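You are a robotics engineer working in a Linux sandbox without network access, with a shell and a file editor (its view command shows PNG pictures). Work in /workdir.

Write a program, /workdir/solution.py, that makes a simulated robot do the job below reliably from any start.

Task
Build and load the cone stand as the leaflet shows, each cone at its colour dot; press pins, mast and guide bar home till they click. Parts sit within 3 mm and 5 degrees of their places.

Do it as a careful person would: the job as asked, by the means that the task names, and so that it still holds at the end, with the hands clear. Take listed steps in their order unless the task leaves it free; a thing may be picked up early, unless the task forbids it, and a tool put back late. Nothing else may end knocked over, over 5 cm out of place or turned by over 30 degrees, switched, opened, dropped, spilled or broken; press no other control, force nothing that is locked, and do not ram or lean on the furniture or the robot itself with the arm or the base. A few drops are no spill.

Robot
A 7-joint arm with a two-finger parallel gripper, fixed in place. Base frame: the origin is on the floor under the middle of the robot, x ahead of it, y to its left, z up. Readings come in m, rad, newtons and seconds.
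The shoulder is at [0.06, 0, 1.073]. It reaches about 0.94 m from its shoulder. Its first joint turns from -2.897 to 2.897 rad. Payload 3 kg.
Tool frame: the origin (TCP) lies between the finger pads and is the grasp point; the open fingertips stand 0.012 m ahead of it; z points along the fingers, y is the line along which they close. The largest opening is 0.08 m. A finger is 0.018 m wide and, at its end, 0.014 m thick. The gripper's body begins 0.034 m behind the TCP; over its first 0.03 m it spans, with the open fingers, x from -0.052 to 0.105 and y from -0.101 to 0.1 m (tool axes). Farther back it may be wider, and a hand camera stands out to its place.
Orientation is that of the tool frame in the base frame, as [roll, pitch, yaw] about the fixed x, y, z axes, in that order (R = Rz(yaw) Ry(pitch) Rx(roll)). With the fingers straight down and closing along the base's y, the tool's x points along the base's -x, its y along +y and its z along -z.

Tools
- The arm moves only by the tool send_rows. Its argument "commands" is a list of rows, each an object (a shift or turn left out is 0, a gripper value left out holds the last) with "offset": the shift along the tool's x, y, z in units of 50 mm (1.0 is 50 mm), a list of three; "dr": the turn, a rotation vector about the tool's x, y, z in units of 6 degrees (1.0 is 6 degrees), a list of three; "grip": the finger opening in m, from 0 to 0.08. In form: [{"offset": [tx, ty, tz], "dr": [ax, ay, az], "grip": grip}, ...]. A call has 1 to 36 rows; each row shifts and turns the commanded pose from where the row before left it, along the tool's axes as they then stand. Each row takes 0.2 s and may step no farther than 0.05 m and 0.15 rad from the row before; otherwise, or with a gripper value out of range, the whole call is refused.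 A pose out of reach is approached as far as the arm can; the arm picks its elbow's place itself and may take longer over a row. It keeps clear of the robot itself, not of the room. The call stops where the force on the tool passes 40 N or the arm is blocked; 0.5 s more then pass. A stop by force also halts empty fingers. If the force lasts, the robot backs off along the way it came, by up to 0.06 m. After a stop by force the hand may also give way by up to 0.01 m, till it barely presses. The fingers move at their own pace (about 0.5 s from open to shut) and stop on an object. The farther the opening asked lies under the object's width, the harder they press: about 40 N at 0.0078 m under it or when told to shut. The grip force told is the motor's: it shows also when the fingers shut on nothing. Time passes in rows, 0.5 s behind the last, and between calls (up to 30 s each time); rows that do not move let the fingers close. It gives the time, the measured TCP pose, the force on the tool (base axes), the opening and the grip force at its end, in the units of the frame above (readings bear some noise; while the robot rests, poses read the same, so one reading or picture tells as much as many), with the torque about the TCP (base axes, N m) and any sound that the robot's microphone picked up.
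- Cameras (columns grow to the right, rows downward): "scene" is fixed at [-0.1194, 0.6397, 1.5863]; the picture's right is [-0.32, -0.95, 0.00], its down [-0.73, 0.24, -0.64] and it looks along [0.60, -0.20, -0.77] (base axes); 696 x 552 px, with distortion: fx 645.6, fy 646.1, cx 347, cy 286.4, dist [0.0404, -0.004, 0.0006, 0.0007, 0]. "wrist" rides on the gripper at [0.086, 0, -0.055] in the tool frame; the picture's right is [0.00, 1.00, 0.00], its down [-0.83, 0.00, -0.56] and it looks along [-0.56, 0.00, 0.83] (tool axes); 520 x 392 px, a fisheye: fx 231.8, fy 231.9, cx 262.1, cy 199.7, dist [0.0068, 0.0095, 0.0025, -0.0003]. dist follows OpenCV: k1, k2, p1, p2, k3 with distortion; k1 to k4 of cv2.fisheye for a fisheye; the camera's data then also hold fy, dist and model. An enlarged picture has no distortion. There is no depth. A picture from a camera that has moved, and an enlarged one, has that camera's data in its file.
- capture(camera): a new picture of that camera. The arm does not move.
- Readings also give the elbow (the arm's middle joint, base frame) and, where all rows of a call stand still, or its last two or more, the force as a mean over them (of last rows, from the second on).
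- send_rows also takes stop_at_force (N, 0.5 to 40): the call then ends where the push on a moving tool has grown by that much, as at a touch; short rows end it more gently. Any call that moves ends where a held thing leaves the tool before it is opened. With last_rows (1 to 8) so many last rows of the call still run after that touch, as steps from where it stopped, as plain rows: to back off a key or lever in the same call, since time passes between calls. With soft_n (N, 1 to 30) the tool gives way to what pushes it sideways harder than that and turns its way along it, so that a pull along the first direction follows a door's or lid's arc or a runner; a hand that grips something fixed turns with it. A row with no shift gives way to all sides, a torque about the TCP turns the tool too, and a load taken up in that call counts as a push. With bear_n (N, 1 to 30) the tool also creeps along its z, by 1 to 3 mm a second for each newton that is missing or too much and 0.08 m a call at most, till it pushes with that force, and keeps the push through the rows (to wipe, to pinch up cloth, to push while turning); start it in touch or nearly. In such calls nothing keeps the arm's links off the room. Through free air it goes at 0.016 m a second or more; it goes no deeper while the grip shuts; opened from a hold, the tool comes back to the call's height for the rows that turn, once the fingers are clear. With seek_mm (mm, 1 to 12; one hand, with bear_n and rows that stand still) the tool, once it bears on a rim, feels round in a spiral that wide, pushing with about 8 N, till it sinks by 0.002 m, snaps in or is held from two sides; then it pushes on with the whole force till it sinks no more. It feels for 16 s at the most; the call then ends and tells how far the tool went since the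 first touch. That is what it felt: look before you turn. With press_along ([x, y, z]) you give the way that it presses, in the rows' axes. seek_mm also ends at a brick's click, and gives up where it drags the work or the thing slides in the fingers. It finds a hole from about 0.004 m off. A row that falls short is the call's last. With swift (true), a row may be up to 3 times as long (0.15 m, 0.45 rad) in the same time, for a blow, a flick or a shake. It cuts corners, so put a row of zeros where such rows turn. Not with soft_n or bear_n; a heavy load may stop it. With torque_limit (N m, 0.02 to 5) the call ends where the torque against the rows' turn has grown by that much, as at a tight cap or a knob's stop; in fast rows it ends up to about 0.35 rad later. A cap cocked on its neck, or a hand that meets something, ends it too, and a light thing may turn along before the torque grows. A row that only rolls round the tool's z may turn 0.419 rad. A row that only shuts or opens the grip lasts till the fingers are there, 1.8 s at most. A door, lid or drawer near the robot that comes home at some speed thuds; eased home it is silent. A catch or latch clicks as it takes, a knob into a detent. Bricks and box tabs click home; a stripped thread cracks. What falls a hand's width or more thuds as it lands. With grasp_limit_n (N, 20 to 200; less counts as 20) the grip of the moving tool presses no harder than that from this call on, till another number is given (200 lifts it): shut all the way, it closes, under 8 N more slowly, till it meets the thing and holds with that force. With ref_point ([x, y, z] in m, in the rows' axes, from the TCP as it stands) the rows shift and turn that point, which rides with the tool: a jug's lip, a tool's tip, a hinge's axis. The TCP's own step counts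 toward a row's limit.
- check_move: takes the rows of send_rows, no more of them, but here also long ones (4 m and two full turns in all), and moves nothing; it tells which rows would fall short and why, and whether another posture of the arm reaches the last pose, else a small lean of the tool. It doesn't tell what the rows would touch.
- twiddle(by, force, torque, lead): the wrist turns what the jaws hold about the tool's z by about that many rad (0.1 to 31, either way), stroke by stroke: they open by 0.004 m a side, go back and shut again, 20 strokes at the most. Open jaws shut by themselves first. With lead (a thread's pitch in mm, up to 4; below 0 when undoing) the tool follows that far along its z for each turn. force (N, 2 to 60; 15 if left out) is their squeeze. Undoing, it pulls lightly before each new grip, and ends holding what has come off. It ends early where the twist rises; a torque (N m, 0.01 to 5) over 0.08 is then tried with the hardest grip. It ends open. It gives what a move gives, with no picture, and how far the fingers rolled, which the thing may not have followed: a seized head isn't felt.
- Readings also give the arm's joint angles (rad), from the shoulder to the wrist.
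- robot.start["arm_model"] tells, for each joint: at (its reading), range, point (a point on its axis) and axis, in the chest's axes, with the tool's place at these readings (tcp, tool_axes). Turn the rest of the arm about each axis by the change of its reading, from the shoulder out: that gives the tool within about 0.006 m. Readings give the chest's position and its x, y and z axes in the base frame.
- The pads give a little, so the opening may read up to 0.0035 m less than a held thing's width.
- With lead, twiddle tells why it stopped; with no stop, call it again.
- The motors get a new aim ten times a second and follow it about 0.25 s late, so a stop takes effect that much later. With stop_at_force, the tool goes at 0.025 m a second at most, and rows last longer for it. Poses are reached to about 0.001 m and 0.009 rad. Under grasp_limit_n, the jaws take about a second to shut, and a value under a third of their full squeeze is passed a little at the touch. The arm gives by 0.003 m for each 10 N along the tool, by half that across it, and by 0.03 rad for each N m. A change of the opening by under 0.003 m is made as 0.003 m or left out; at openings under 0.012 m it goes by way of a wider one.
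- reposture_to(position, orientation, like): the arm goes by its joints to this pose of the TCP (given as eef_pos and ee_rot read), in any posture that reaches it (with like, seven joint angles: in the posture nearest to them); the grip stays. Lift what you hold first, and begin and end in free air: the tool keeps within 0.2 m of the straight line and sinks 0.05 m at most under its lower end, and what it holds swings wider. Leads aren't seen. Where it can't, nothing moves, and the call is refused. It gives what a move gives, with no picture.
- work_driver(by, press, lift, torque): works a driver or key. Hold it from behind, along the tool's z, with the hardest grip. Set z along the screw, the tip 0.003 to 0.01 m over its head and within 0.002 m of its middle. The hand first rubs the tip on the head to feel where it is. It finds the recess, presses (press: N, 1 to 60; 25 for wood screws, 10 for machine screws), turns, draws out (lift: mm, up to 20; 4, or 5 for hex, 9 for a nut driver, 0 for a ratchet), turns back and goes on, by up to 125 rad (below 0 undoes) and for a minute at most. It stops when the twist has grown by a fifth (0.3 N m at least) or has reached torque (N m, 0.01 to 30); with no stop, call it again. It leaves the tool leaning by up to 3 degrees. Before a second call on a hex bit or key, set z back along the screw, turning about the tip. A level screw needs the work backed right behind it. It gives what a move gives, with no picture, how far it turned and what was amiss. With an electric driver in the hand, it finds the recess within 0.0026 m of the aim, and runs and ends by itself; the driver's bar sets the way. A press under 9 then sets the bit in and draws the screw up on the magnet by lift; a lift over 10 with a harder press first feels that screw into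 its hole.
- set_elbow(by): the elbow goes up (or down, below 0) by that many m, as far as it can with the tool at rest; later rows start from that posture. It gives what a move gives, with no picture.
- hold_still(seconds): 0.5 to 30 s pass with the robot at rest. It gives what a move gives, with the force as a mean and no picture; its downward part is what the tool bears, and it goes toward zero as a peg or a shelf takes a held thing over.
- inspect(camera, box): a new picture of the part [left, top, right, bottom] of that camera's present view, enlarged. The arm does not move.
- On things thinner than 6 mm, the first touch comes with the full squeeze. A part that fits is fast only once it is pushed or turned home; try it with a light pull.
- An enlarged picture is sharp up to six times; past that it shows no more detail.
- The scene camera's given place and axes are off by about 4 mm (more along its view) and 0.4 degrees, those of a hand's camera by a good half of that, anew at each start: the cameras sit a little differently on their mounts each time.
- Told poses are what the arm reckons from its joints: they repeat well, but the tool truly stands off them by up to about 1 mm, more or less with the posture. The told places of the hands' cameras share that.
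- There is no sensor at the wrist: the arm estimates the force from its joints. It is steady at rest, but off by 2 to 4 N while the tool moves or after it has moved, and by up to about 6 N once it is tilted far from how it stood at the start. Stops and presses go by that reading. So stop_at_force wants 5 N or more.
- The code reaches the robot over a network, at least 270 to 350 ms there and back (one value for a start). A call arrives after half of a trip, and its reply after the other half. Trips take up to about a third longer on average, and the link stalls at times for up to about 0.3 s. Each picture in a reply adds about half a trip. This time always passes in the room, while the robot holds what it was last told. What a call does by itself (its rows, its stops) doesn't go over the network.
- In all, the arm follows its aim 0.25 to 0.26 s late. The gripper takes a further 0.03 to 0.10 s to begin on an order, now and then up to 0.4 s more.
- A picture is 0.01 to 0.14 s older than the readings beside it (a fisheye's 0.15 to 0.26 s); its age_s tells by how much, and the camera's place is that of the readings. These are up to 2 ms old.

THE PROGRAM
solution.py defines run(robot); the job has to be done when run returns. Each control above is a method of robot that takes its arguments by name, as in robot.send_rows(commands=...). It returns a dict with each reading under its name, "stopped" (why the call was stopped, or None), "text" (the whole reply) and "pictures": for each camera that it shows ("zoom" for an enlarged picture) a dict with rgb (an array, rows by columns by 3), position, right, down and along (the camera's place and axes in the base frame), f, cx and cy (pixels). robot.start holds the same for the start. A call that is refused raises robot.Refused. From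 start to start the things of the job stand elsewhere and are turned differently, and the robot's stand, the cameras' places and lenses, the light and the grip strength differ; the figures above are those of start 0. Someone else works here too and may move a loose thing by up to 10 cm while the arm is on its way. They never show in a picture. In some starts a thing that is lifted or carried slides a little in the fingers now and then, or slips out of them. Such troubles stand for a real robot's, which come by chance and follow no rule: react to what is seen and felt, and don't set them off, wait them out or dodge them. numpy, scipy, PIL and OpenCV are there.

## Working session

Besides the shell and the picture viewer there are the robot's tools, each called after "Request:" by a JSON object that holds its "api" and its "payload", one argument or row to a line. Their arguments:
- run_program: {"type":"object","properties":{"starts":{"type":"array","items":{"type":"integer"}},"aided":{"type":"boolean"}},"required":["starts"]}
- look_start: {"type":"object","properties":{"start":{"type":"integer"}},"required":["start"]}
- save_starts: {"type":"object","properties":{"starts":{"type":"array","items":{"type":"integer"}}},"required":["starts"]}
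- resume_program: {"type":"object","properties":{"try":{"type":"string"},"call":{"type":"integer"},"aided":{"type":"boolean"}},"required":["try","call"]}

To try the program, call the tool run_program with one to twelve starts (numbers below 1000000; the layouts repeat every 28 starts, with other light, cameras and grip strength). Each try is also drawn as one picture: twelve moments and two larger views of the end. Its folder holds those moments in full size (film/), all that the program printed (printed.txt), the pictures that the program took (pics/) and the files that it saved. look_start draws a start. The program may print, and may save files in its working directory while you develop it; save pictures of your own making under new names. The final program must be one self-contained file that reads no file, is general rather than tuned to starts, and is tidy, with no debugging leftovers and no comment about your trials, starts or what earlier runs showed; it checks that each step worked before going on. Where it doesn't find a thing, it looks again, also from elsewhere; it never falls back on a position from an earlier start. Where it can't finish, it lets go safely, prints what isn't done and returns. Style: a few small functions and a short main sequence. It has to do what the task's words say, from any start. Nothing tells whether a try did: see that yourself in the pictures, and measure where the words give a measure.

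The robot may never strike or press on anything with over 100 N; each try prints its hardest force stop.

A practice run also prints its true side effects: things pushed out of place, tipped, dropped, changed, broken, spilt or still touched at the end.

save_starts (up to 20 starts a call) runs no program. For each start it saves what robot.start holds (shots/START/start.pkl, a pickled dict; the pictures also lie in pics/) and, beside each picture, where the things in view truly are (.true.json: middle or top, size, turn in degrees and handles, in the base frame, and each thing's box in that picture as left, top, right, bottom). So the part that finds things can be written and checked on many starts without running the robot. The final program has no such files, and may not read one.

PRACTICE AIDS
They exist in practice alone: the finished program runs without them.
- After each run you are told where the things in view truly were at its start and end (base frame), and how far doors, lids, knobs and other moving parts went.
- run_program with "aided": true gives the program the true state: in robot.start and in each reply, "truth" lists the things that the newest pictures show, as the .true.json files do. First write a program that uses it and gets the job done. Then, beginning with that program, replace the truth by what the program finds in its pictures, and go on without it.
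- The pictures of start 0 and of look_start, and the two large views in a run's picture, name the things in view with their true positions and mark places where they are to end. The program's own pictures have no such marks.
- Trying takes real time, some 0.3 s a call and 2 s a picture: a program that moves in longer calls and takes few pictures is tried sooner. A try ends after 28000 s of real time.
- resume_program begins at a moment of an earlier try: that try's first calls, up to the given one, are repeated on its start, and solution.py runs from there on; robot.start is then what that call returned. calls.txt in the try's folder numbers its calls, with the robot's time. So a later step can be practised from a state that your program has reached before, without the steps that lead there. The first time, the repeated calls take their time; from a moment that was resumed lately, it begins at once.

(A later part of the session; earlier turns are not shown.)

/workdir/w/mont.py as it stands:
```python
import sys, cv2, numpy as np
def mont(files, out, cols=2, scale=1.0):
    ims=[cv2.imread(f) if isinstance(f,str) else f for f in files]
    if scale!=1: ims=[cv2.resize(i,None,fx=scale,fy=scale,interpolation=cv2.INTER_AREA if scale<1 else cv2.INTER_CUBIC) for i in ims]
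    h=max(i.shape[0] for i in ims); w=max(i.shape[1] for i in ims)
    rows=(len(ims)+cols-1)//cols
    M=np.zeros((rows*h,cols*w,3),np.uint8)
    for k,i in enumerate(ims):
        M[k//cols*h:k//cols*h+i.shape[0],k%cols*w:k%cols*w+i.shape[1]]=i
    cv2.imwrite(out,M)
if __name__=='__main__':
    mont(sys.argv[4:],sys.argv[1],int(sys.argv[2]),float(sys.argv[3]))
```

```bash
cd /workdir && cat src/60_base.py src/70_survey.py
```

```text
# ---------------------------------------------------------------- finding the base

MARKS = np.r_[HOLES, DOTS]


def spots(view, size):
    """Pixels of the round spots, about `size` pixels wide, that stand out from a plain ground."""
    ground = cv2.medianBlur(view.rgb, 2 * int(1.5 * size) + 1)
    depth = 1 - (view.blurred(0.7) / (ground + 1.0)).min(-1)
    labels, found = ndimage.label(depth > 0.22)[0], [np.zeros((0, 2))]
    for number, box in enumerate(ndimage.find_objects(labels), 1):
        spot = labels[box] == number
        if 0.1 < spot.sum() / size ** 2 < 3 and spot.mean() > 0.55:
            weight = np.clip(depth[box] / np.percentile(depth[box][spot], 40) - 0.2, 0, 0.6)
            y, x = ndimage.center_of_mass(weight * ndimage.binary_dilation(spot))
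            found.append([(x + box[1].start, y + box[0].start)])
    return np.concatenate(found)


def find_marks(view, height):
    """The base's rough pose from one picture and the pixels of its marks (nan where not seen), or None."""
    middle = view.on_level(np.array([view.rgb.shape[1::-1]]) / 2, height)
    pixels = spots(view, min(9 * MM * view.f[0] / view.pose.inv(middle)[0, 2], 40))
    places = view.on_level(pixels, height)
    colours = sample(view.blurred(0.7), pixels[None])[0].max(1) if len(pixels) else []
    best, most = None, 6
    for a, b in itertools.permutations(places, 2):
        scale = np.linalg.norm(b - a) / np.linalg.norm(HOLES[3] - HOLES[0])
        if abs(scale - 1) < 0.08:
            base = Pose((a + b) / 2, np.c_[unit(b - a), np.cross(Z, unit(b - a)), Z])
            local = base.inv(places) / scale
            base.p = view.pose.p + (base.p - view.pose.p) / scale
            misses, index = cKDTree(local).query(MARKS)
            seen, on_base = misses < 4 * MM, (np.abs(local[:, :2]) < (0.145, 0.038)).all(1).sum()
            worth = 1.5 * seen.sum() - 0.5 * on_base
            if worth >= most and colours[index[:4]].mean() < colours[index[4:]].mean():
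                best, most = (base, np.where(seen[:, None], pixels[index], np.nan)), worth
    return best


def measure_base(guess, sightings):
    """The base's pose and how the camera sits on its mount, from the marks seen from several sides."""
    def base_at(x):
        return guess.nudged(np.r_[x[6:9], 0, 0, x[9]])

    def misses(x):
        marks, errors = base_at(x)(MARKS), []
        for view, pixels in sightings:
            view.pose = view.told.nudged(x[:6])
            errors.append((view.pixels(marks) - pixels) / view.f * view.pose.inv(marks)[:, 2:])
        return np.r_[np.nan_to_num(np.ravel(errors)) / MM, x[:6] / 0.02]

    x = least_squares(misses, np.zeros(10), loss="soft_l1", f_scale=0.3, x_scale=MM).x
    return base_at(x), x[:6], np.percentile(np.abs(misses(x)), 90) * MM


# ---------------------------------------------------------------- finding things on the table

def tints(view, base):
    """A picture's colours in the terms of COLOURS."""
    logs = np.log(view.blurred(0.7) + 8)
    board = view.pixels(base(grid(np.arange(-0.38, 0.38, 0.01), np.arange(-0.14, 0.16, 0.01), [BOARD])))
    logs -= np.median(sample(logs, board[None])[0, view.shows(board)], axis=0)
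    return logs @ np.array([[1, -1, 0], [0, -1, 1], [1 / 3, 1 / 3, 1 / 3]], "f4").T


def novelty(now, before):
    """How surely each pixel has changed between the tints of two pictures from one place."""
    around = np.ones((3, 3))
    change = np.maximum(np.maximum(now - cv2.dilate(before, around), cv2.erode(before, around) - now), 0)
    return cv2.GaussianBlur(np.minimum(np.linalg.norm(change * np.float32([12, 12, 6]), axis=-1), 1), (0, 0), 0.8)


def streaks(tint):
    """How clearly and which way a picture is streaked at each pixel: a vector at twice the angle of the slope."""
    y, x = np.gradient(tint[..., 2])
    across, diagonal, total = (cv2.GaussianBlur(one, (0, 0), 1.5) for one in (x * x - y * y, 2 * x * y, x * x + y * y))
    return np.dstack([across, diagonal]) / (total[..., None] + 0.05 ** 2)


class Volume:
    """The space over the table, and how each cell of it looks in pictures from several sides."""
    CELL, CORNER, SIZE = 5 * MM, np.array([-0.56, -0.24, TABLE]), (240, 130, 28)

    def __init__(self, base, views):
        self.base, self.views, self.tints = base, views, [tints(view, base) for view in views]
        self.cells = self.CORNER + self.CELL * np.moveaxis(np.indices(self.SIZE), 0, -1)
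        points = base(self.cells.reshape(self.SIZE[0], -1, 3))
        self.pixels = [view.pixels(points).astype("f4") for view in views]
        self.weights = np.float32([view.shows(pixels) * 0.3 / np.linalg.norm(points - view.pose.p, axis=-1)
                                   for view, pixels in zip(views, self.pixels)]).reshape(-1, *self.SIZE)

    def votes(self, images):
        return np.reshape([sample(*pair) for pair in zip(images, self.pixels)], self.weights.shape) * (self.weights > 0)

    def poll(self, images, doubt=0.3):
        return (self.votes(images) * self.weights).sum(0) / (doubt + self.weights.sum(0))

    def likeness(self, colour):
        middle, tolerance = np.float32(COLOURS[colour])
        return [np.exp(-0.7 * np.square(np.square((tint - middle) / tolerance)).sum(-1)) for tint in self.tints]

    def search(self, like, inside, outside, rests, least):
        """Poses, best first, that put the points `inside` on high values of `like` and those `outside` on low ones."""
        like = np.pad(np.moveaxis(like, 2, 0), ((0, 0), (60, 60), (60, 60)), "edge")

        def mean_at(points):
            index = np.round((points - Z * TABLE) / self.CELL).astype(int) + (60, 60, 0)
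            return sum(like[np.clip(k, 0, len(like) - 1), i:i + self.SIZE[0], j:j + self.SIZE[1]]
                       for i, j, k in index) / len(index)

        worth = np.array([mean_at(rest(inside)) - mean_at(rest(outside)) for rest in rests])
        best = worth.max(0)
        peaks = np.argwhere((best == ndimage.maximum_filter(best, 9)) & (best > least))
        return [self.base @ rests[worth[:, i, j].argmax()].shifted(self.cells[i, j, 0] * (1, 1, 0))
                for i, j in sorted(peaks, key=lambda peak: -best[tuple(peak)])]

    def guesses(self, kind, count, levels=(BOARD, TABLE)):
        """Where parts of a kind seem to stand or lie, going by their colour."""
        like, yaws = self.poll(self.likeness(kind.colour)), [turn(Z * a * DEG) for a in range(0, 360, 10)]
        if kind is BAR:
            along, top = np.arange(-0.125, 0.126, 0.01), [0.025]
            inside = grid(along, [0], top)
            outside = np.r_[grid(along, (-0.015, 0.015), top), grid([-0.14, 0.14] * 8, [0], top)]
            ways = [[Pose(Z * z, turn(Z * a * DEG)) for z in levels for a in range(0, 180, 4)]]
            like, count = like * (np.abs(self.cells[..., :2]) > (0.17, 0.055)).any(-1), 1
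        else:
            some = np.random.default_rng(0).choice(len(kind.shape.at), 80)
            at, outward = kind.shape.at[some], unit(kind.shape.face_a + kind.shape.face_b)[some]
            inside, outside = at - 3 * MM * outward, at + 10 * MM * outward
            lying = [Pose(Z * (z + kind.width / 2), R @ turn(X * np.pi / 2)) @ Pose(-Z * kind.length / 2)
                     for z in levels for R in yaws]
            ways = [[Pose(Z * z) for z in levels], lying][:1 if kind is PAD else 2]
        return [Part(kind, pose) for rests in ways for pose in self.search(like, inside, outside, rests, 0.12)[:count]]

    def rods(self, kind, before, count):
        """Where thin parts of a kind seem to lie at any angle, going by the streaks that are new since `before`."""
        images = [streaks(now) * novelty(now, then)[..., None] * (view.hidden == 0)[..., None]
                  for now, then, view in zip(self.tints, before, self.views)]
        length, random = np.ptp(kind.shape.skin @ kind.long_way), np.random.default_rng(0)

        def worth(middles, ways):
            line, total = middles[:, None] + ways[:, None] * np.linspace(-0.5, 0.5, 13)[:, None] * length, 0
            for view, image in zip(self.views, images):
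                pixels = view.pixels(line)
                x, y = np.moveaxis(unit(np.diff(pixels, axis=1)), -1, 0)
                seen = sample(image, (pixels[:, 1:] + pixels[:, :-1]) / 2)
                total += seen[..., 0] * (y * y - x * x) - seen[..., 1] * 2 * x * y
            return np.sqrt(np.maximum(total, 0) / len(images)).mean(1)

        odds = self.poll([np.linalg.norm(image, axis=-1) for image in images], 1).astype(float).ravel() ** 4 + 1e-12
        middles = self.base(random.choice(self.cells.reshape(-1, 3), 10000, p=odds / odds.sum()))
        ways = unit(random.normal(size=middles.shape))
        for scale in np.geomspace(10, 1, 40) * MM:
            across, along, sway = random.normal(size=(3, 2, *ways.shape)) * scale
            middles = np.concatenate([middles, *(middles + across / 2 + ways * along[..., :1] * 2)])
            ways = np.concatenate([ways, *unit(ways + sway * 2 / length)])
            order = np.argsort(-worth(middles, ways))
            best = order[np.sort(np.unique(np.round(middles[order] / 0.012), axis=0, return_index=True)[1])[:500]]
            middles, ways = middles[best], ways[best]
        own = Pose(kind.shape.skin.mean(0), heading(kind.long_way)).inv
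        return apart([Part(kind, Pose(middle, heading(way)) @ own) for middle, way in zip(middles, ways)])[:count]

    def cones_by_dots(self):
        """The kinds of cone in the order of the coloured dots."""
        white = np.array(COLOURS["white"][0])
        seen = np.median([sample(tint, view.pixels(self.base(DOTS))[None])[0] for view, tint in zip(self.views, self.tints)], 0)
        return max(itertools.permutations(CONES), key=lambda order: (
            unit((seen - white)[:, :2]) * unit(([COLOURS[kind.colour][0] for kind in order] - white)[:, :2])).sum())

    def furniture(self):
        """Points on top of the leaflet and the basket, which are found by how they cover the table."""
        x, y = np.moveaxis(self.cells[..., 0, :2], -1, 0)
        covered = (1 - self.votes(self.likeness("table")).max(0)[..., 0]) * ((np.abs(x) > 0.395) | (y > 0.175)) * (y > 0)
        basket = covered * (self.poll(self.likeness("green"))[..., :16].max(2) > 0.4) > 0.5
        basket = ndimage.binary_opening(ndimage.binary_closing(basket, iterations=3), np.ones((12, 12)))
        tops = self.cells[basket, 0][:, None] + block((-4, 4), (-4, 4), (99, 100), 2)
        rests = [Pose(Z * TABLE, turn(Z * a * DEG)) for a in range(-30, 31, 2)]
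        along = np.arange(-0.2, 0.21, 0.01)
        leaflet = self.search((covered * ~basket * (np.abs(x) < 0.4))[..., None], grid(along, (0.008, 0.03), [0]),
                              np.r_[grid(along, [-0.008], [0]), grid((-0.22, 0.22), (0.01, 0.02, 0.03, 0.04), [0])],
                              rests, 0.25)
        sheet = block((-215, 215), (0, 305), (0, 1), 1.5) @ turn(X * 60 * DEG).T
        return np.concatenate([self.base(tops.reshape(-1, 3)), *(pose(sheet) for pose in leaflet[:1])])


def jolted(part, random):
    """Another pose in which a part would look much the same."""
    kind, centre = part.kind, part.skin.mean(0)
    size = np.linalg.norm(part.skin - centre, axis=1).max()
    R = turn(random.normal(size=3) * (0.8 if kind is HOLDER else 9 * MM / size))
    if not kind.round:
        R = R @ turn(part.pose.R @ kind.long_way * random.uniform(0, 2 * np.pi))
    pose = (part.flipped if kind.round and random.random() < 0.5 else part).pose
    shift = (random.normal(size=3) * 3 + part.pose.R @ kind.long_way * random.normal() * 6) * MM
    return Part(kind, Pose(centre + shift, R) @ Pose(-centre) @ pose)


def recognise(guess, views, tries, sure):
    """The part that fits best near a guess, and how well.  The tries end early once the fit is `sure`."""
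    random = np.random.default_rng(0)
    best = refit(guess, views, (4, 4), (1 if guess.kind is BAR and not tries else 5, 6), 0.4 * MM)
    for number in range(tries):
        if best[1] > sure:
            break
        other = refit(jolted((guess, best[0], best[0])[number % 3], random), views, (4, 4), (10, 10), 0.4 * MM)
        best = max(best, other, key=lambda one: one[1])
    return best


def convincing(part, quality):
    return quality > (0.1 if part.kind is BAR else 0.13)


def find(homes, guesses, views, ground):
    """The parts that fit the wide pictures well near their homes or the guesses, best first."""
    found = [refit(home, views, (1.5, 0.3), (0.5, 1), 0.4 * MM) for home in homes]
    for guess in guesses:
        if not any(quality > 0.2 + 0.1 * (part.kind is HOLDER) and same_place(part, guess) for part, quality in found):
            found.append(recognise(guess, views, 0, 1))
            if guess.kind is HOLDER and found[-1][1] > 0.1:
                found.append(recognise(found[-1][0], views, 30, 0.33))
    return apart(levelled(part, ground.base) for part, quality in sorted(found, key=lambda one: -one[1])
                 if convincing(part, quality) and ground.lift(part.skin, 2 * MM) > -6 * MM)


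def levelled(part, base):
    """A part that all but stands on the base, the board, the table or a peg is taken to stand there."""
    part = max(part.ends, key=lambda end: end.pose.axis[2])
    R, foot = heading(part.pose.axis) if part.kind.round else part.pose.R, base.inv(part.pose.p)
    level = min([0, BOARD, TABLE, *PEGS[:part.kind is PAD, 2]], key=lambda z: abs(z - foot[2]))
    if angle(part.pose.axis, Z) > 4 * DEG or abs(level - foot[2]) > 4 * MM or part.kind.sunk:
        return Part(part.kind, Pose(part.pose.p, R))
    return Part(part.kind, Pose((*part.middle[:2], base.p[2] + level), swing(part.pose.axis, Z) @ R))


def same_place(a, b):
    return a.kind is b.kind and np.linalg.norm(a.middle - b.middle) < 0.03


def apart(parts):
    """The parts, without those that are in the place of an earlier one."""
    kept = []
    for part in parts:
        if not any(same_place(part, other) for other in kept):
            kept.append(part)
    return kept
```

```bash
cd /workdir && cat src/80_plan.py src/85_bench.py
```

```text
# ---------------------------------------------------------------- planning

class Relief:
    """The height of all that stands on the table."""
    CELL, CORNER, SIZE = 2 * MM, np.array([-0.7, -0.5]), np.array([700, 550])

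    def __init__(self, base, points):
        self.base, self.top, self.widened = base, np.full(self.SIZE, TABLE, "f4"), {}
        self.add(points)

    def add(self, points):
        points = self.base.inv(points)
        np.maximum.at(self.top, self.index(points), points[:, 2])

    def index(self, points):
        return tuple(np.clip((points[:, :2] - self.CORNER) / self.CELL, 0, self.SIZE - 1).astype(int).T)

    def lift(self, points, margin):
        """How far the points must be raised to be over all that comes within `margin` of them."""
        if margin not in self.widened:
            disc = cv2.getStructuringElement(cv2.MORPH_ELLIPSE, (2 * round(margin / self.CELL) + 1,) * 2)
            self.widened[margin] = cv2.dilate(self.top, disc)
        points = self.base.inv(points)
        return (self.widened[margin][self.index(points)] - points[:, 2]).max()


def hand(opening):
    """Points on the hand, with some room to spare ahead of its body."""
    return np.concatenate([HAND + 2 * MM * Z, *fingers(opening)])


Choice = namedtuple("Choice", "cost pose rise")


def best_pose(joints, relief, poses, body, give):
    """Of the tool poses, raised by at most `give` where need be, the one with most room and the easiest posture."""
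    choices = []
    for pose in (pose for pose in poses if pose.axis[2] < -0.45):
        points = pose(body)
        rise = max(relief.lift(points, 4 * MM) + 2 * MM, 0)
        if rise <= give:
            tight = sum(relief.lift(points, margin * MM) > rise - MM for margin in (6, 8, 10))
            choices.append(Choice(0.4 * tight + rise / (give + MM), pose.shifted(Z * rise), rise))
    if choices:
        reached, q, wrists = joints.solve([choice.pose.shifted(Z * up) for up in (0, 0.1) for choice in choices])
        cramp = np.maximum(0.35 - np.minimum(q - joints.low, joints.high - q), 0).sum(1)
        effort = np.where(reached, 2 * cramp + 0.05 * q[:, 6] ** 2, np.inf).reshape(2, -1).max(0)
        choices = [choice._replace(cost=choice.cost + more) for choice, more, wrist in zip(choices, effort, wrists)
                   if more < np.inf and relief.lift(wrist, 10 * MM) < -10 * MM]
    return min(choices, key=lambda choice: choice.cost, default=Choice(np.inf, None, 0))


def plan_release(joints, relief, load, seat):
    """The tool pose at which to let go of the load, a part in the tool's frame, so that it ends on its seat."""
    poses = [seat.pose @ spin @ load.pose.inv for spin in load.kind.spins]
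    return best_pose(joints, relief, poses, hand(load.kind.opening), 14 * MM if seat.lying else load.kind.slide)


Hold = namedtuple("Hold", "cost end tool give")


def holds(part, seat):
    """The ways to hold a part on its way to its seat; the straighter the hand stays, the less they cost."""
    kind, tilts = part.kind, np.arange(-150, 151, 10) * DEG
    for end, tilt, roll, (height, side) in itertools.product(part.ends, tilts, kind.rolls, kind.grips):
        first, last = (abs(abs(tilt) - angle(one.pose.axis, Z)) for one in (end, seat))
        if max(first, last) < 63 * DEG:
            cost = (first ** 2 + last ** 2) / (35 * DEG) ** 2 + abs(roll) / 8 + 2 * (height != kind.grips[0][0])
            tool = Pose(Z * height, turn(Z * side * DEG) @ facing(0, tilt) @ turn(X * roll * DEG))
            fingertip = 12 * MM * np.cos(first) + 9.5 * MM * np.sin(first)
            yield Hold(cost, end, tool, fingertip - 1.5 * MM if end.lying else 6 * MM)


def plan_grasp(joints, relief, part, seat):
    """The tool pose at which to take a part so that it can be set on its seat."""
    kind, best = part.kind, Choice(np.inf, None, 0)
    for hold in sorted(holds(part, seat), key=lambda hold: hold.cost):
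        if hold.cost >= best.cost:
            break
        poses = [hold.end.pose @ spin @ hold.tool for spin in kind.spins]
        grasp = best_pose(joints, relief, poses, hand(kind.opening), hold.give)
        if hold.cost + grasp.cost < best.cost:
            release = plan_release(joints, relief, Part(kind, grasp.pose.inv @ hold.end.pose), seat)
            best = min(best, grasp._replace(cost=hold.cost + grasp.cost + release.cost), key=lambda one: one.cost)
    return best


def free_spots(relief, kind, lying):
    """Places on the board, the roomiest and nearest first, where a part can be put down and taken up again."""
    rest = Pose((0, 0, 0), turn(Y * np.pi / 2 * lying)) @ Pose(-Z * kind.length / 2)
    skin = rest(kind.shape.skin)
    tool = (rest @ Pose(Z * kind.grips[0][0], facing(0, 50 * DEG * lying))).shifted(Z * 14 * MM * lying)
    body, floor = np.r_[skin, tool(hand(kind.opening))], BOARD - skin[:, 2].min()
    places = sorted(grid(np.arange(-0.36, 0.37, 0.02), np.arange(-0.12, 0.14, 0.02), [floor]), key=np.linalg.norm)
    yaws = (0, 180, 270, 225, 315, 90) if lying else (0,) if kind.round else (0, 90, 45, 135)
    for margin, place, yaw in itertools.product((30, 12), places, yaws):
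        spot = Pose(place, turn(Z * yaw * DEG))
        if (np.abs(spot(skin[::20])[:, :2]) < (0.39, 0.15)).all() and relief.lift(relief.base(spot(body)), margin * MM) < MM:
            yield Part(kind, relief.base @ spot @ rest)


def route(joints, relief, start, goal, body, floor):
    """Stops on a way that goes straight up, across over all things and if it can over `floor`, and straight down."""
    hub = relief.base(-0.06 * Y)
    for floor, detour in itertools.product((floor, TABLE), ([], [Pose(hub, start.R), Pose(hub, goal.R)])):
        level = [Pose(pose.p * (1, 1, 0), pose.R) for pose in (start, *detour, goal)]
        bodies = [pose(body) for a, b in zip(level, level[1:]) for pose in [a, *joints.line(a, b, 0.01)]]
        height = max(start.p[2], goal.p[2], *(relief.lift(points, 14 * MM) + 12 * MM for points in bodies),
                     hub[2] + floor - min(points[:, 2].min() for points in bodies))
        stops = [*(pose.shifted(Z * height) for pose in level), goal]
        if joints.solve([pose for a, b in zip(stops, stops[1:]) for pose in joints.line(a, b)])[0].all():
            return stops
    raise Trouble("the arm has no clear way there")


# ---------------------------------------------------------------- keeping track of the table

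# Places over the base from which the whole board is seen: x and y in mm, and the hand's yaw and tilt in degrees.
STATIONS = [(-150, 20, 15, 0), (-280, -90, 65, 0), (-90, -100, 90, 10), (100, -110, 90, 20), (290, -90, 115, 0),
            (150, 20, 200, 0)]
PERCH = Pose((0, -0.13, 0.3), facing(90 * DEG))
COUNTS = {PIN: 4, PAD: 4, HOLDER: 4, **dict.fromkeys(CONES, 1), MAST: 1, BAR: 1}
HOMES = {PIN: RACK, PAD: PEGS, MAST: [STAND]}


class Bench:
    """Knows where the base, the loose and the fitted parts and the furniture are, and steers the arm among them."""

    def __init__(self, robot):
        self.arm, self.loose, self.fitted, self.furniture = Arm(robot), [], [], np.zeros((0, 3))
        self.base = self.stations = self.posts = self.cones = self.first_sight = None
        self.load = self.origin = None  # what the fingers hold, in the tool's frame, and the pose where they took it
        self.suspects = []  # where the part in work may be if something goes wrong

    def relief(self, planned=(), without=None):
        parts = [part.skin for part in (*self.loose, *self.fitted, *planned) if part is not without]
        return Relief(self.base, np.concatenate([self.base(FIXTURES), self.furniture, *parts]))

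    def target(self, kind, post):
        """A part as it is to end on a post: on or in one of the holes, or the socket."""
        return Part(kind, self.posts[post] @ Pose(Z * kind.seat))

    def missing(self, kind):
        return COUNTS[kind] - sum(part.kind is kind for part in self.loose + self.fitted)

    def travel(self, goal, **options):
        """Loads are carried low; the empty hand stays over the height of any loose part."""
        arm, perch = self.arm, self.base @ PERCH
        body, floor = (np.r_[hand(arm.opening), self.load.skin], TABLE) if self.load else (hand(0.08), 0.1)
        for stop in [perch, goal] if arm.askew and not self.load else [goal]:
            if not arm.go(*route(arm.joints, self.relief(), arm.pose, stop, body, floor), **options):
                raise Trouble("the arm was stopped on its way")
            if stop is perch:
                arm.straighten()

    def tour(self):
        for station in self.stations:
            self.travel(station, grip=0.08)
            yield

    def set_up(self):
        """Find the base, measure it and the camera's mount from several sides, and take stock."""
        scene = View(self.arm.robot.start["pictures"]["scene"])
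        self.base = find_marks(scene, 0.77)[0]
        self.stations = [self.base @ Pose(np.array([x, y, 250]) * MM, facing(yaw * DEG, tilt * DEG))
                         for x, y, yaw, tilt in STATIONS]
        sightings, views = [], []
        for _ in self.tour():
            views.append(self.arm.look())
            close = self.arm.look(self.base(grid((-0.14, 0.14), (-0.05, 0.02), [0])))
            sightings += [(close, found[1]) for found in [find_marks(close, self.base.p[2])] if found]
        self.base, self.arm.mount, error = measure_base(self.base, sightings)
        note("base", self.base.p * 1e3, len(sightings), error * 1e3)
        self.posts = [self.base @ Pose(place) for place in (*HOLES, SOCKET)]
        for view in views:
            view.pose = view.told.nudged(self.arm.mount)
        self.take_stock(Volume(self.base, views))

    def take_stock(self, volume):
        keep("survey", volume.views, self.base)
        ground = self.relief()
        self.furniture, self.cones, self.first_sight = volume.furniture(), volume.cones_by_dots(), volume.tints
        for kind, count in COUNTS.items():
            homes = [Part(kind, self.base @ Pose(home)) for home in HOMES.get(kind, [])]
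            guesses = volume.guesses(kind, count + 1) if kind.colour else []
            self.loose += find(homes, guesses, volume.views, ground)[:count]
        note("stock", *map(tell, self.loose))

    def search(self):
        """Look over the table again, and then closely at each place where a missing part may be."""
        views = [self.arm.look() for _ in self.tour()]
        keep("survey", views, self.base, self.loose, self.fitted, self.suspects)
        guesses = self.suspects + [part for part in self.loose if part not in self.suspects
                                   and not convincing(*refit(part, views, (1.5, 1), (1, 1), 0.4 * MM))]
        self.loose = [part for part in self.loose if part not in guesses]
        for view, part in itertools.product(views, self.loose + self.fitted):
            view.hide(part.skin)
        volume = Volume(self.base, views)
        for kind in filter(self.missing, COUNTS):
            count = self.missing(kind) + 1
            guesses += volume.rods(kind, self.first_sight, count) if kind.thin else volume.guesses(kind, count, (0, BOARD, TABLE))
        close = zip(*[[self.arm.look(guess.skin) for guess in guesses] for _ in self.tour()])
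        close = list(close)
        keep("close", guesses, close)
        found = [recognise(guess, views, 30, 0.8 * guess.kind.clear) for guess, views in zip(guesses, close)]
        note("found", *[f"\n      {tell(guess)} -> {tell(part)} {quality:.2f}" for guess, (part, quality) in zip(guesses, found)])
        for part, quality in sorted(found, key=lambda one: -one[1]):
            known = any(same_place(part, other) for other in self.loose + self.fitted)
            if quality > 0.3 * part.kind.clear and self.missing(part.kind) and not known:
                self.loose.append(levelled(part, self.base))
```

```bash
cd /workdir && cat src/90_job.py; cat w/dbg.py w/inj.py build.sh
```

```text
# ---------------------------------------------------------------- handling one part

TOUCH = 8  # newtons


def squared(load):
    """A part in the tool's frame as the closing fingers leave it: midway between them and square to them."""
    axis, height = unit(load.pose.axis * (1, 0, 1)), load.pose.inv.p[2]
    squares = [Pose(load.pose(Z * height) * (1, 0, 1), np.c_[np.cross(Y, axis), Y, axis] @ turn(Z * spin * DEG))
               for spin in ([0] if load.kind.round else range(0, 360, 90))]
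    return Part(load.kind, max(squares, key=lambda one: np.trace(one.R.T @ load.pose.R)) @ Pose(-Z * height))


def pick(bench, part, grasp):
    """Look again at the part from close by and take it.  A thin one that lies flat is felt for."""
    arm, kind = bench.arm, part.kind
    note("PICK", tell(part), f"cost {grasp.cost:.2f} rise {grasp.rise * 1e3:.0f}", round(yaw_of((bench.base.inv @ grasp.pose).R) / DEG), round(angle(grasp.pose.axis, -Z) / DEG))
    above = part.skin[:, 2].max() + 20 * MM - grasp.pose(np.concatenate(fingers(kind.opening)))[:, 2].min()
    bench.travel(grasp.pose.shifted(Z * above), grip=kind.opening)
    views = arm.looks(part)
    seen, quality = refit(part, views, (3, 0.7 if part.upright else 1.5), (1.5, 2))
    note("pick", f"q {quality:.2f}", bench.base.inv.R @ (seen.middle - part.middle) * 1e3, angle(seen.pose.axis, part.pose.axis) / DEG)
    keep("pick", views, part, seen)
    if quality < 0.2:
        raise Trouble("it is no longer where it was")
    goal = (grasp.pose.shifted(seen.middle - part.middle) if kind.round and part.upright
            else seen.pose @ part.pose.inv @ grasp.pose)
    arm.go(Pose((*goal.p[:2], arm.pose.p[2]), goal.R))
    arm.go(goal.shifted(-Z * 3 * MM * (kind.thin and grasp.rise > 8 * MM)), stop_at_force=TOUCH)
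    if arm.measured.p[2] > goal.p[2] + 2.5 * MM:
        raise Trouble("the fingers met something")
    arm.grip(kind.squeeze)
    tool = arm.measured
    note("grip", arm.opening, arm.reading["gripper_force"], (tool.p - goal.p) * 1e3)
    if not arm.holds(kind):
        raise Trouble("the fingers shut on nothing")
    end = min(seen.ends, key=lambda one: np.linalg.norm(one.pose(Z * kind.grips[0][0]) - tool.p))
    bench.loose.remove(part)
    bench.load, bench.origin = squared(Part(kind, tool.inv @ end.pose)), tool


def in_hand(arm, load):
    """The load as pictures show it in the fingers, where it may have slid or turned."""
    kind, sway = load.kind, 6 if load.kind.round else 2.5
    if not arm.holds(kind):
        raise Trouble("it has slipped from the fingers")

    def near(pose, views):
        turns = (1.5, sway, 0) if kind.round else (0.3, sway, 0.5)
        return fit(kind.held or kind.shape, pose, views, arm.pose, (1.5, 0.5, 2.5), turns)

    views = arm.looks(Part(kind, arm.pose @ load.pose))
    pose, quality = near(arm.pose @ load.pose, views)
    q0 = quality
    if quality < 0.8 * kind.clear:
        pivot = Pose(load.pose(Z * load.pose.inv.p[2]))
        slips = [arm.pose @ pivot.nudged(slip) @ pivot.inv @ load.pose
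                 for slip in grid([0], [0], np.arange(-5, 11, 5) * MM, [0], np.arange(-60, 61, 2 * sway) * DEG, [0])]
        wide = [arm.look(np.concatenate([slip(kind.shape.at[::20]) for slip in slips]))]
        rough = max((near(slip, wide) for slip in slips), key=lambda one: one[1])[0]
        views = arm.looks(Part(kind, rough))
        pose, quality = max((pose, quality), near(rough, views), key=lambda one: one[1])
    new = Part(kind, arm.pose.inv @ pose)
    note("hand", f"q {q0:.2f} {quality:.2f}", (new.pose(Z * load.pose.inv.p[2]) - load.pose(Z * load.pose.inv.p[2])) * 1e3, (new.pose.p - load.pose.p) * 1e3, Rotation.from_matrix(new.pose.R @ load.pose.R.T).as_rotvec() / DEG, arm.opening, arm.reading["gripper_force"])
    keep("hand", views, Part(kind, arm.pose @ load.pose), Part(kind, pose))
    if quality < 0.2:
        raise Trouble("it is not to be seen in the fingers")
    return new


def hover(bench, seat, height):
    """Carry the load to some height over its seat and see how it sits in the fingers; the plan to release it."""
    for _ in range(3):
        planned, release = bench.load, plan_release(bench.arm.joints, bench.relief(), bench.load, seat)
        if release.pose is None:
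            raise Trouble("there is no room to set it down")
        bench.travel(release.pose.shifted(seat.pose.axis * height * seat.upright + Z * (20 * MM - release.rise * bool(height))))
        bench.load = in_hand(bench.arm, planned)
        if angle(planned.pose.axis, bench.load.pose.axis) < 6 * DEG:
            return release
    raise Trouble("it keeps turning in the fingers")


def aligned(tool, load, target):
    """The tool pose, turned as little as can be, that brings the load to the target."""
    now = tool @ load.pose
    R = swing(now.axis, target.pose.axis) @ now.R
    if not load.kind.round:
        R = max((target.pose.R @ spin.R for spin in load.kind.spins), key=lambda other: np.trace(other.T @ R))
    return Pose(target.pose.p, R) @ load.pose.inv


def insert(bench, target):
    """Line the load up over the target by sight and lower it with a light touch; the tool's pose once it is home."""
    arm, kind, up = bench.arm, target.kind, target.pose.axis
    entry = kind.entry - kind.seat
    for _ in range(3):
        rise = hover(bench, target, entry).rise
        seated, arm.clicked = aligned(arm.pose, bench.load, target), False
        arm.settle(seated.shifted(up * (entry + 8 * MM)))
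        arm.ease(seated.shifted(up * (rise or -2 * MM)), stop_at_force=TOUCH)
        if kind is not PAD and abs(arm.measured.p[2] - seated.p[2] - entry) < 3 * MM:
            arm.feel(-up)
            note("seek", arm.reading["stopped"])
        note("down", f"{(arm.measured.p[2] - seated.p[2]) * 1e3:.1f} of {rise * 1e3:.1f}", (bench.base.inv.R @ (arm.measured(bench.load.pose.p) - target.pose.p))[:2] * 1e3, arm.reading["ft_force"], arm.clicked, round(yaw_of((bench.base.inv @ seated).R) / DEG), round(angle(seated.axis, -Z) / DEG))
        if arm.measured.p[2] - seated.p[2] < rise + 10 * MM:
            return seated
    raise Trouble("it does not go in")


def press(arm, seated):
    """Push down harder and harder, making up for how the arm bends, till it clicks."""
    for _ in range(9):
        if arm.clicked:
            break
        straight = Pose((*seated.p[:2], arm.measured.p[2]), seated.R)
        arm.go((straight @ arm.measured.inv @ arm.pose).shifted(-Z * 3 * MM))
        note("press", (arm.measured.p - seated.p) * 1e3, arm.reading["ft_force"], arm.clicked)
    arm.go(Pose((*seated.p[:2], arm.measured.p[2]), seated.R))


def let_go(bench):
    """Open the fingers and lift them clear; from under the guide bar they are drawn back first."""
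    arm, kind = bench.arm, bench.load.kind
    arm.grip(max(kind.opening, arm.opening + 0.01))
    bench.load = None
    back = arm.pose.shifted(-arm.pose.axis * 0.03 * (kind is BAR))
    arm.go(back, Pose((*back.p[:2], arm.pose.p[2] + 0.06), back.R))


def check(bench, target):
    """See where the part that was just let go at the target has come to rest."""
    view = bench.arm.look(target.skin)
    seen, quality = refit(target, [view], (2, 1), (2, 2))
    note("check", f"q {quality:.2f}", bench.base.inv.R @ (seen.pose.p - target.pose.p) * 1e3, bench.base.inv.R @ seen.pose.axis / DEG)
    keep("check", [view], target, seen)
    if quality < 0.2:
        raise Trouble("it is not where it was put")
    bench.loose.append(seen)
    bench.suspects = [seen]
    return seen


def fit_part(bench, part, grasp, target):
    """Take a part to its target.  One that is held by the very fingertips is left to be pressed with a new grip."""
    bench.suspects = [part, target]
    pick(bench, part, grasp)
    seated = insert(bench, target)
    pressed = part.kind.clicks and np.linalg.norm(bench.load.pose.inv.p[:2]) < 6 * MM
    if pressed:
        press(bench.arm, seated)
    let_go(bench)
    if not check(bench, target).sits_at(target) and (bench.arm.clicked or not part.kind.clicks):
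        raise Trouble("it does not sit right")


def move_part(bench, part, grasp, spot):
    """Take a part to a free spot and lower it till it touches."""
    arm = bench.arm
    bench.suspects = [part, spot]
    pick(bench, part, grasp)
    hover(bench, spot, 0)
    arm.go(aligned(arm.pose, bench.load, spot).shifted(Z * (20 * MM + 14 * MM * spot.lying)))
    arm.go(aligned(arm.pose, bench.load, spot).shifted(-Z * 5 * MM), stop_at_force=TOUCH)
    let_go(bench)
    check(bench, spot)
    bench.loose[-1] = levelled(bench.loose[-1], bench.base)


def put_back(bench):
    """If the fingers still hold something, lower it where it was taken and let go."""
    arm = bench.arm
    if bench.load and arm.holds(bench.load.kind):
        with suppress(Trouble):
            bench.travel(bench.origin.shifted(Z * 35 * MM))
        arm.go(Pose((*arm.pose.p[:2], bench.origin.p[2]), arm.pose.R), stop_at_force=TOUCH)
        let_go(bench)
    bench.load = None


# ---------------------------------------------------------------- the job

def finished_stand(bench):
    return [bench.target(kind, post) for post, kind in enumerate([*bench.cones, MAST])]


def set_aside(bench, part, keep_clear=np.zeros((0, 3))):
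    """Move a part to a free spot, standing if that can be done; False if it cannot be moved at all."""
    room, relief = bench.relief(finished_stand(bench), without=part), bench.relief()
    room.add(keep_clear)
    for lying in [False] * (not part.kind.sunk) + [True] * (part.kind not in (PAD, BAR)):
        for spot in itertools.islice(free_spots(room, part.kind, lying), 4):
            grasp = plan_grasp(bench.arm.joints, relief, part, spot)
            if grasp.pose:
                move_part(bench, part, grasp, spot)
                return True
    return False


def make_way(bench, part, target):
    """Move a part that cannot be taken to its target as it is, or else the loose part that is in its way."""
    if set_aside(bench, part):
        return True
    for other in sorted(bench.loose, key=lambda other: np.linalg.norm(other.middle - part.middle))[1:6]:
        grasp = plan_grasp(bench.arm.joints, bench.relief(without=other), part, target)
        if grasp.pose and set_aside(bench, other, grasp.pose(hand(part.kind.opening))):
            return True
    return False


def book(bench, jobs):
    """Strike a job from the list if its part sits at its place and, where it has to, has clicked."""
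    for part, (kind, post) in itertools.product(bench.loose, jobs):
        if part.sits_at(bench.target(kind, post)) and (bench.arm.clicked or not kind.clicks):
            bench.loose.remove(part)
            bench.fitted.append(part)
            jobs.remove((kind, post))
            bench.arm.clicked = False
            if kind.sunk:
                bench.posts[post] = max(part.ends, key=lambda end: end.pose.axis[2]).pose @ Pose(-Z * kind.seat)
            return True
    return False


def install(bench, jobs):
    """Work on the handiest of the jobs, each a kind of part and its post; True once one of them is done."""
    if book(bench, jobs):
        return True
    targets, relief = [bench.target(*job) for job in jobs], bench.relief()
    pairs = [(part, min(own, key=lambda target: not same_place(part, target)))
             for part in bench.loose for own in [[target for target in targets if target.kind is part.kind]] if own]
    plans = [(part, plan_grasp(bench.arm.joints, relief, part, target), target) for part, target in pairs]
    plans = [plan for plan in plans if plan[1].pose]
    if plans:
        fit_part(bench, *min(plans, key=lambda plan: (not same_place(plan[0], plan[2]), plan[1].cost)))
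    elif not any(make_way(bench, *pair) for pair in pairs):
        bench.suspects = [part for part, _ in pairs]
        raise Trouble("none is in sight and within reach")
    return False


def free_bar(bench):
    """The cones and the mast would shut the guide bar in, so it is put aside before them; True once it is free."""
    bar = next((part for part in bench.loose if part.kind is BAR), None)
    if bar and plan_grasp(bench.arm.joints, bench.relief(finished_stand(bench)), bar, bench.target(BAR, 4)).cost < 2:
        return True
    if not (bar and (set_aside(bench, bar) or make_way(bench, bar, bench.target(BAR, 4)))):
        raise Trouble("the guide bar is not in sight and within reach")
    return False


def persist(bench, action, *arguments):
    """Repeat an action till it is done.  After any trouble the hand is emptied and the table searched."""
    troubles, upset = [], False
    for _ in range(12):
        try:
            if upset:
                put_back(bench)
                bench.search()
            upset = False
            if action(bench, *arguments):
                return
        except Trouble as trouble:
            note("TROUBLE", trouble)
            troubles, upset = [*troubles, str(trouble)], True
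            if len(troubles) > 4:
                break
    raise Trouble("; ".join(troubles) or "it does not go home")


def run(robot):
    bench = Bench(robot)
    try:
        bench.set_up()
        steps = [[*zip(kinds, range(4))] for kinds in ([PIN] * 4, [PAD] * 4, [HOLDER] * 4, bench.cones)] + [[(MAST, 4)], [(BAR, 4)]]
        for number, jobs in enumerate(steps):
            if number == 3:
                persist(bench, free_bar)
            while jobs:
                persist(bench, install, jobs)
        bench.travel(bench.base @ PERCH)
        print("done")
    except Trouble as trouble:
        put_back(bench)
        print("not done:", len(bench.fitted), trouble)


import pickle, traceback
np.set_printoptions(precision=1,suppress=True,linewidth=200)
_N=[0]; _B=[None]; _DROP=[None]; _RNG=[None]; _LEFT=[0]
_INJECT={}; _MOST=0
def note(*a):
    with open('notes.txt','a') as f: print(f'[{_N[0]}]',*[round(x,4) if isinstance(x,float) else x for x in a],file=f)
def tell(p):
    b=_B[0].base
    return p.kind.name[:4].strip()+'(%.0f,%.0f,%.0f|%.0f^%.0f)'%(*b.inv(p.middle)*1e3,angle(p.pose.axis,Z)/DEG,np.arctan2(*(b.R.T@p.pose.R@p.kind.long_way)[1::-1])/DEG)
def _cold(x):
    if isinstance(x,View): return ('view',dict(x.__dict__,told=(x.told.p,x.told.R),pose=(x.pose.p,x.pose.R),blurs={},rgb=cv2.imencode('.png',x.rgb)[1],hidden=np.packbits(x.hidden),shape=x.hidden.shape))
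    if isinstance(x,Pose): return ('pose',(x.p,x.R))
    if isinstance(x,Part): return ('part',(x.kind.name,x.pose.p,x.pose.R))
    if isinstance(x,(list,tuple)): return ('list',[_cold(y) for y in x])
    return ('raw',x)
def keep(tag,*a):
    with open('log.pkl','ab') as f: pickle.dump((tag,_N[0],_cold(a)),f)
_init=Bench.__init__
def _new(s,r): _init(s,r); _B[0]=s
Bench.__init__=_new
_pick=pick
def pick(bench,part,grasp):
    _DROP[0]=None
    _pick(bench,part,grasp)
    if _LEFT[0]>0 and _RNG[0].random()<_INJECT.get(part.kind.name.split()[-1],0): _DROP[0]=int(_RNG[0].integers(2,12)); _LEFT[0]-=1
class _Spy:
    def __init__(s,r): s.r=r; s.start=r.start
    def __getattr__(s,name):
        def call(**k):
            drop=name=='send_rows' and _DROP[0] is not None
            if drop:
                rows=[dict(r) for r in k['commands']]; i=min(_DROP[0],len(rows)-1); _DROP[0]=None
                rows[i]['grip']=min(_B[0].arm.opening+0.014,0.08); k=dict(commands=rows[:i+2]); note('  INJECT',i,'of',len(rows))
            r=getattr(s.r,name)(**k); _N[0]+=1
            if drop: r=dict(r,stopped='injected',gripper_force=0.0)
            if r.get('stopped') and 'as was asked' not in r['stopped']: note('  STOPPED',r['stopped'][:200])
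            if r.get('heard'): note('  HEARD',r['heard'])
            for key in r:
                if 'reach' in key: note('  REACH',key,r[key])
            if 'joint angles' in r: keep('q',name,list(r['joint angles']),list(r['eef_pos']),list(r['ee_rot']),r['gripper_width'],r['gripper_force'],r['time_s'])
            if r.get('truth'): keep('truth',str(r['truth']))
            return r
        return call
_run=run
def run(robot):
    _RNG[0]=np.random.default_rng(int(robot.start['pictures']['wrist']['rgb'].sum())); _LEFT[0]=_MOST
    try: _run(_Spy(robot))
    except Exception: print(traceback.format_exc()[-900:])
_INJECT=dict(pin=0.3,pad=0.2,holder=0.25,cone=0.25,mast=0.4,bar=0.3); _MOST=5
#!/bin/sh
cd /workdir; cat src/[0-9]*.py "$@" > solution.py
```

```bash
cd /workdir && cat w/dev.py; cat w/sub.py; cat w/show.py; cat w/ev.py; ls; ls runs 2>/dev/null | tail -20
```

```text
import glob,pickle,sys,json,time
sys.path.insert(0,'/workdir/w')
from mont import mont
for _f in sorted(glob.glob('/workdir/src/[0-9]*.py')): exec(compile(open(_f).read(),_f,'exec'))
np.set_printoptions(precision=4,suppress=True,linewidth=170)
def draw(view,items,scale=1):
    im=cv2.resize(view.rgb[...,::-1],None,fx=scale,fy=scale,interpolation=cv2.INTER_CUBIC).copy()
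    for it in items:
        edges,pose=it[:2]; col=it[2] if len(it)>2 else (0,255,0)
        at,n=outline(edges,pose,view)
        for u in (view.pixels(at)+0.5)*scale-0.5: cv2.circle(im,tuple(np.round(u*16).astype(int).tolist()),10,col,-1,cv2.LINE_AA,4)
    return im
def thaw(d):
    v=View.__new__(View); v.__dict__.update(d); v.told=Pose(*d['told']); v.pose=v.told; v.blurs={}; return v
def survey(n,run='009'):
    D=pickle.load(open(f'runs/{run}_start{n}/log.pkl','rb'))
    V={t:thaw(d) for t,d,w in D['log']}; guess=Pose(*D['base'])
    S=[(v,m[1]) for t,v in V.items() if t.startswith('base') for m in [find_marks(v,0.77)] if m]
    base,mount,err=measure_base(guess,S)
    for v in V.values():
        v.pose=v.told.nudged(mount)
        if v.model=='fisheye':
            r,c=np.indices(v.hidden.shape); v.hidden[np.hypot(c-v.centre[0],r-v.centre[1])>1.08*v.f[0]]=1
        for b in [PALM,*fingers(0.08)]: v.hide((v.told@LENS.inv)(b))
    return V,base,mount,err,S
def truth(n):
    T=json.load(open(f'shots/{n%28}/pics/000_scene.true.json'))['things']+json.load(open(f'shots/{n%28}/pics/000_wrist.true.json'))['things']
    return list({tuple(t['centre']):t for t in T}.values())
KINDS={k.name:k for k in COUNTS}
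def note(*a): print(*a)
def keep(*a): pass
BASE=[None]
def tell(p): return p.kind.name[:4].strip()+'(%.0f,%.0f,%.0f|%.0f^%.0f)'%(*BASE[0].inv(p.middle)*1e3,angle(p.pose.axis,Z)/DEG,np.arctan2(*(BASE[0].R.T@p.pose.R@p.kind.long_way)[1::-1])/DEG)
def _warm(x):
    t,d=x
    if t=='view':
        v=View.__new__(View); v.__dict__.update(d); v.told=Pose(*d['told']); v.pose=Pose(*d['pose']); v.rgb=cv2.imdecode(d['rgb'],1); v.hidden=np.unpackbits(d['hidden'])[:d['shape'][0]*d['shape'][1]].reshape(d['shape']); v.blurs={}; return v
    if t=='pose': return Pose(*d)
    if t=='part': return Part(KINDS[d[0]],Pose(*d[1:]))
    if t=='list': return [_warm(y) for y in d]
    return d
def log(run,tags=None):
    f=open(glob.glob(f'runs/{run}/log.pkl')[0],'rb')
    while True:
        try: t,n,a=pickle.load(f)
        except EOFError: return
        if tags is None or t in tags: yield (t,n,*_warm(a))
def realign(old,view):
    """an old picture as if taken from the place of a new one (for logs whose stations differ)"""
    rows, cols = np.indices(view.hidden.shape)
    flat=(np.stack([cols,rows],-1)-view.centre)/view.f
    t=np.linalg.norm(flat,axis=-1,keepdims=True)
    ray=np.concatenate([np.sinc(t/np.pi)*flat,np.cos(t)],-1)@view.pose.R.T
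    pts=view.pose.p+ray*np.clip((0.76-view.pose.p[2])/np.minimum(ray[...,2:],-0.2),0,1)
    return lambda im: sample(im,np.stack([cols,rows],-1)+old.pixels(pts)-view.pixels(pts))
def true_at(run,n,base):
    T={}
    for t,m,s in log(run,['truth']):
        if n-13<=m<=n:
            for th in eval(s): T[th['name'],tuple(np.round(np.array(th['centre'])/0.004))]=th
    return [(th['name'],base.inv(th['centre'])*1e3,th.get('tilt')) for th in T.values()]
def fitted_at(run,n): return [b for t,m,v,a,b in log(run,['check']) if m<=n]
def sub(path,pairs):
    s=open(path).read()
    for a,b in pairs:
        if isinstance(a,tuple):
            i=s.index(a[0]); j=s.index(a[1],i) if a[1] else len(s); s=s[:i]+b+s[j:]
        else:
            assert a in s,(path,a); s=s.replace(a,b)
    open(path,'w').write(s)
# show.py RUN tags calls... : overlays (red = guess, green = fit)
exec(open('w/dev.py').read())
run,tags=sys.argv[1],sys.argv[2].split(','); calls=list(map(int,sys.argv[3:])); ims=[]
for t,n,vs,a,b in log(run,tags):
    if not calls or n in calls:
        im=draw(vs[0],[(a.kind.shape,a.pose,(0,0,255)),(b.kind.shape,b.pose)]); cv2.putText(im,f'{t} {n}',(5,20),0,0.7,(255,255,0),2); ims.append(im)
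mont(ims,'w/a.png',3 if len(ims)<=6 else 4,1 if len(ims)<=6 else 0.8)
# ev.py RUN... : the troubles and what followed
import sys,glob,re
for pre in sys.argv[1:]:
  for d in sorted(glob.glob(f'runs/{pre}*')):
    L=open(d+'/notes.txt').read().replace(' \n      ','\n@').split('\n'); print('==',d[5:],open(d+'/printed.txt').read()[-60:].strip()); pick=''; seen=set(); odd=False
    for l in L:
        if 'PICK' in l:
            pick=l; m=re.search(r'\|(\d+)\^.*cost (\S+)',l); odd=int(m[1])>3 or float(m[2])>3
            if odd: print('  ',l)
        elif 'INJECT' in l or 'left the tool' in l: print('  ',pick.split(' cost')[0] if not odd else '',re.sub(r'\s+',' ',l)[:45])
        elif l.startswith('@'):
            q=float(l.split()[-1]); key=re.sub(r'\d\b','',l.split('->')[1].split('^')[0])
            if q>0.28 and key not in seen: print('        ',l[1:])
            seen.add(key)
        elif 'TROUBLE' in l and 'stopped on' not in l: print('  ',l[:60])
        elif ('STOPPED' in l and 'injected' not in l and 'sank' not in l) or 'REACH' in l: print('  ',l[:110])
        elif odd and re.search(r'\] (pick|grip|hand|down|check|seek)',l): print('      ',l[:125])
build.sh
old
pics
runs
shots
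solution.py
src
start0
w
010_start28
011_start28
012_start31
012_start56
013_start28
014_start31
014_start56
015_start31
016_start28
016_start29
016_start30
016_start32
016_start34
016_start35
017_start33
017_start36
017_start38
017_start39
017_start40
017_start41
```

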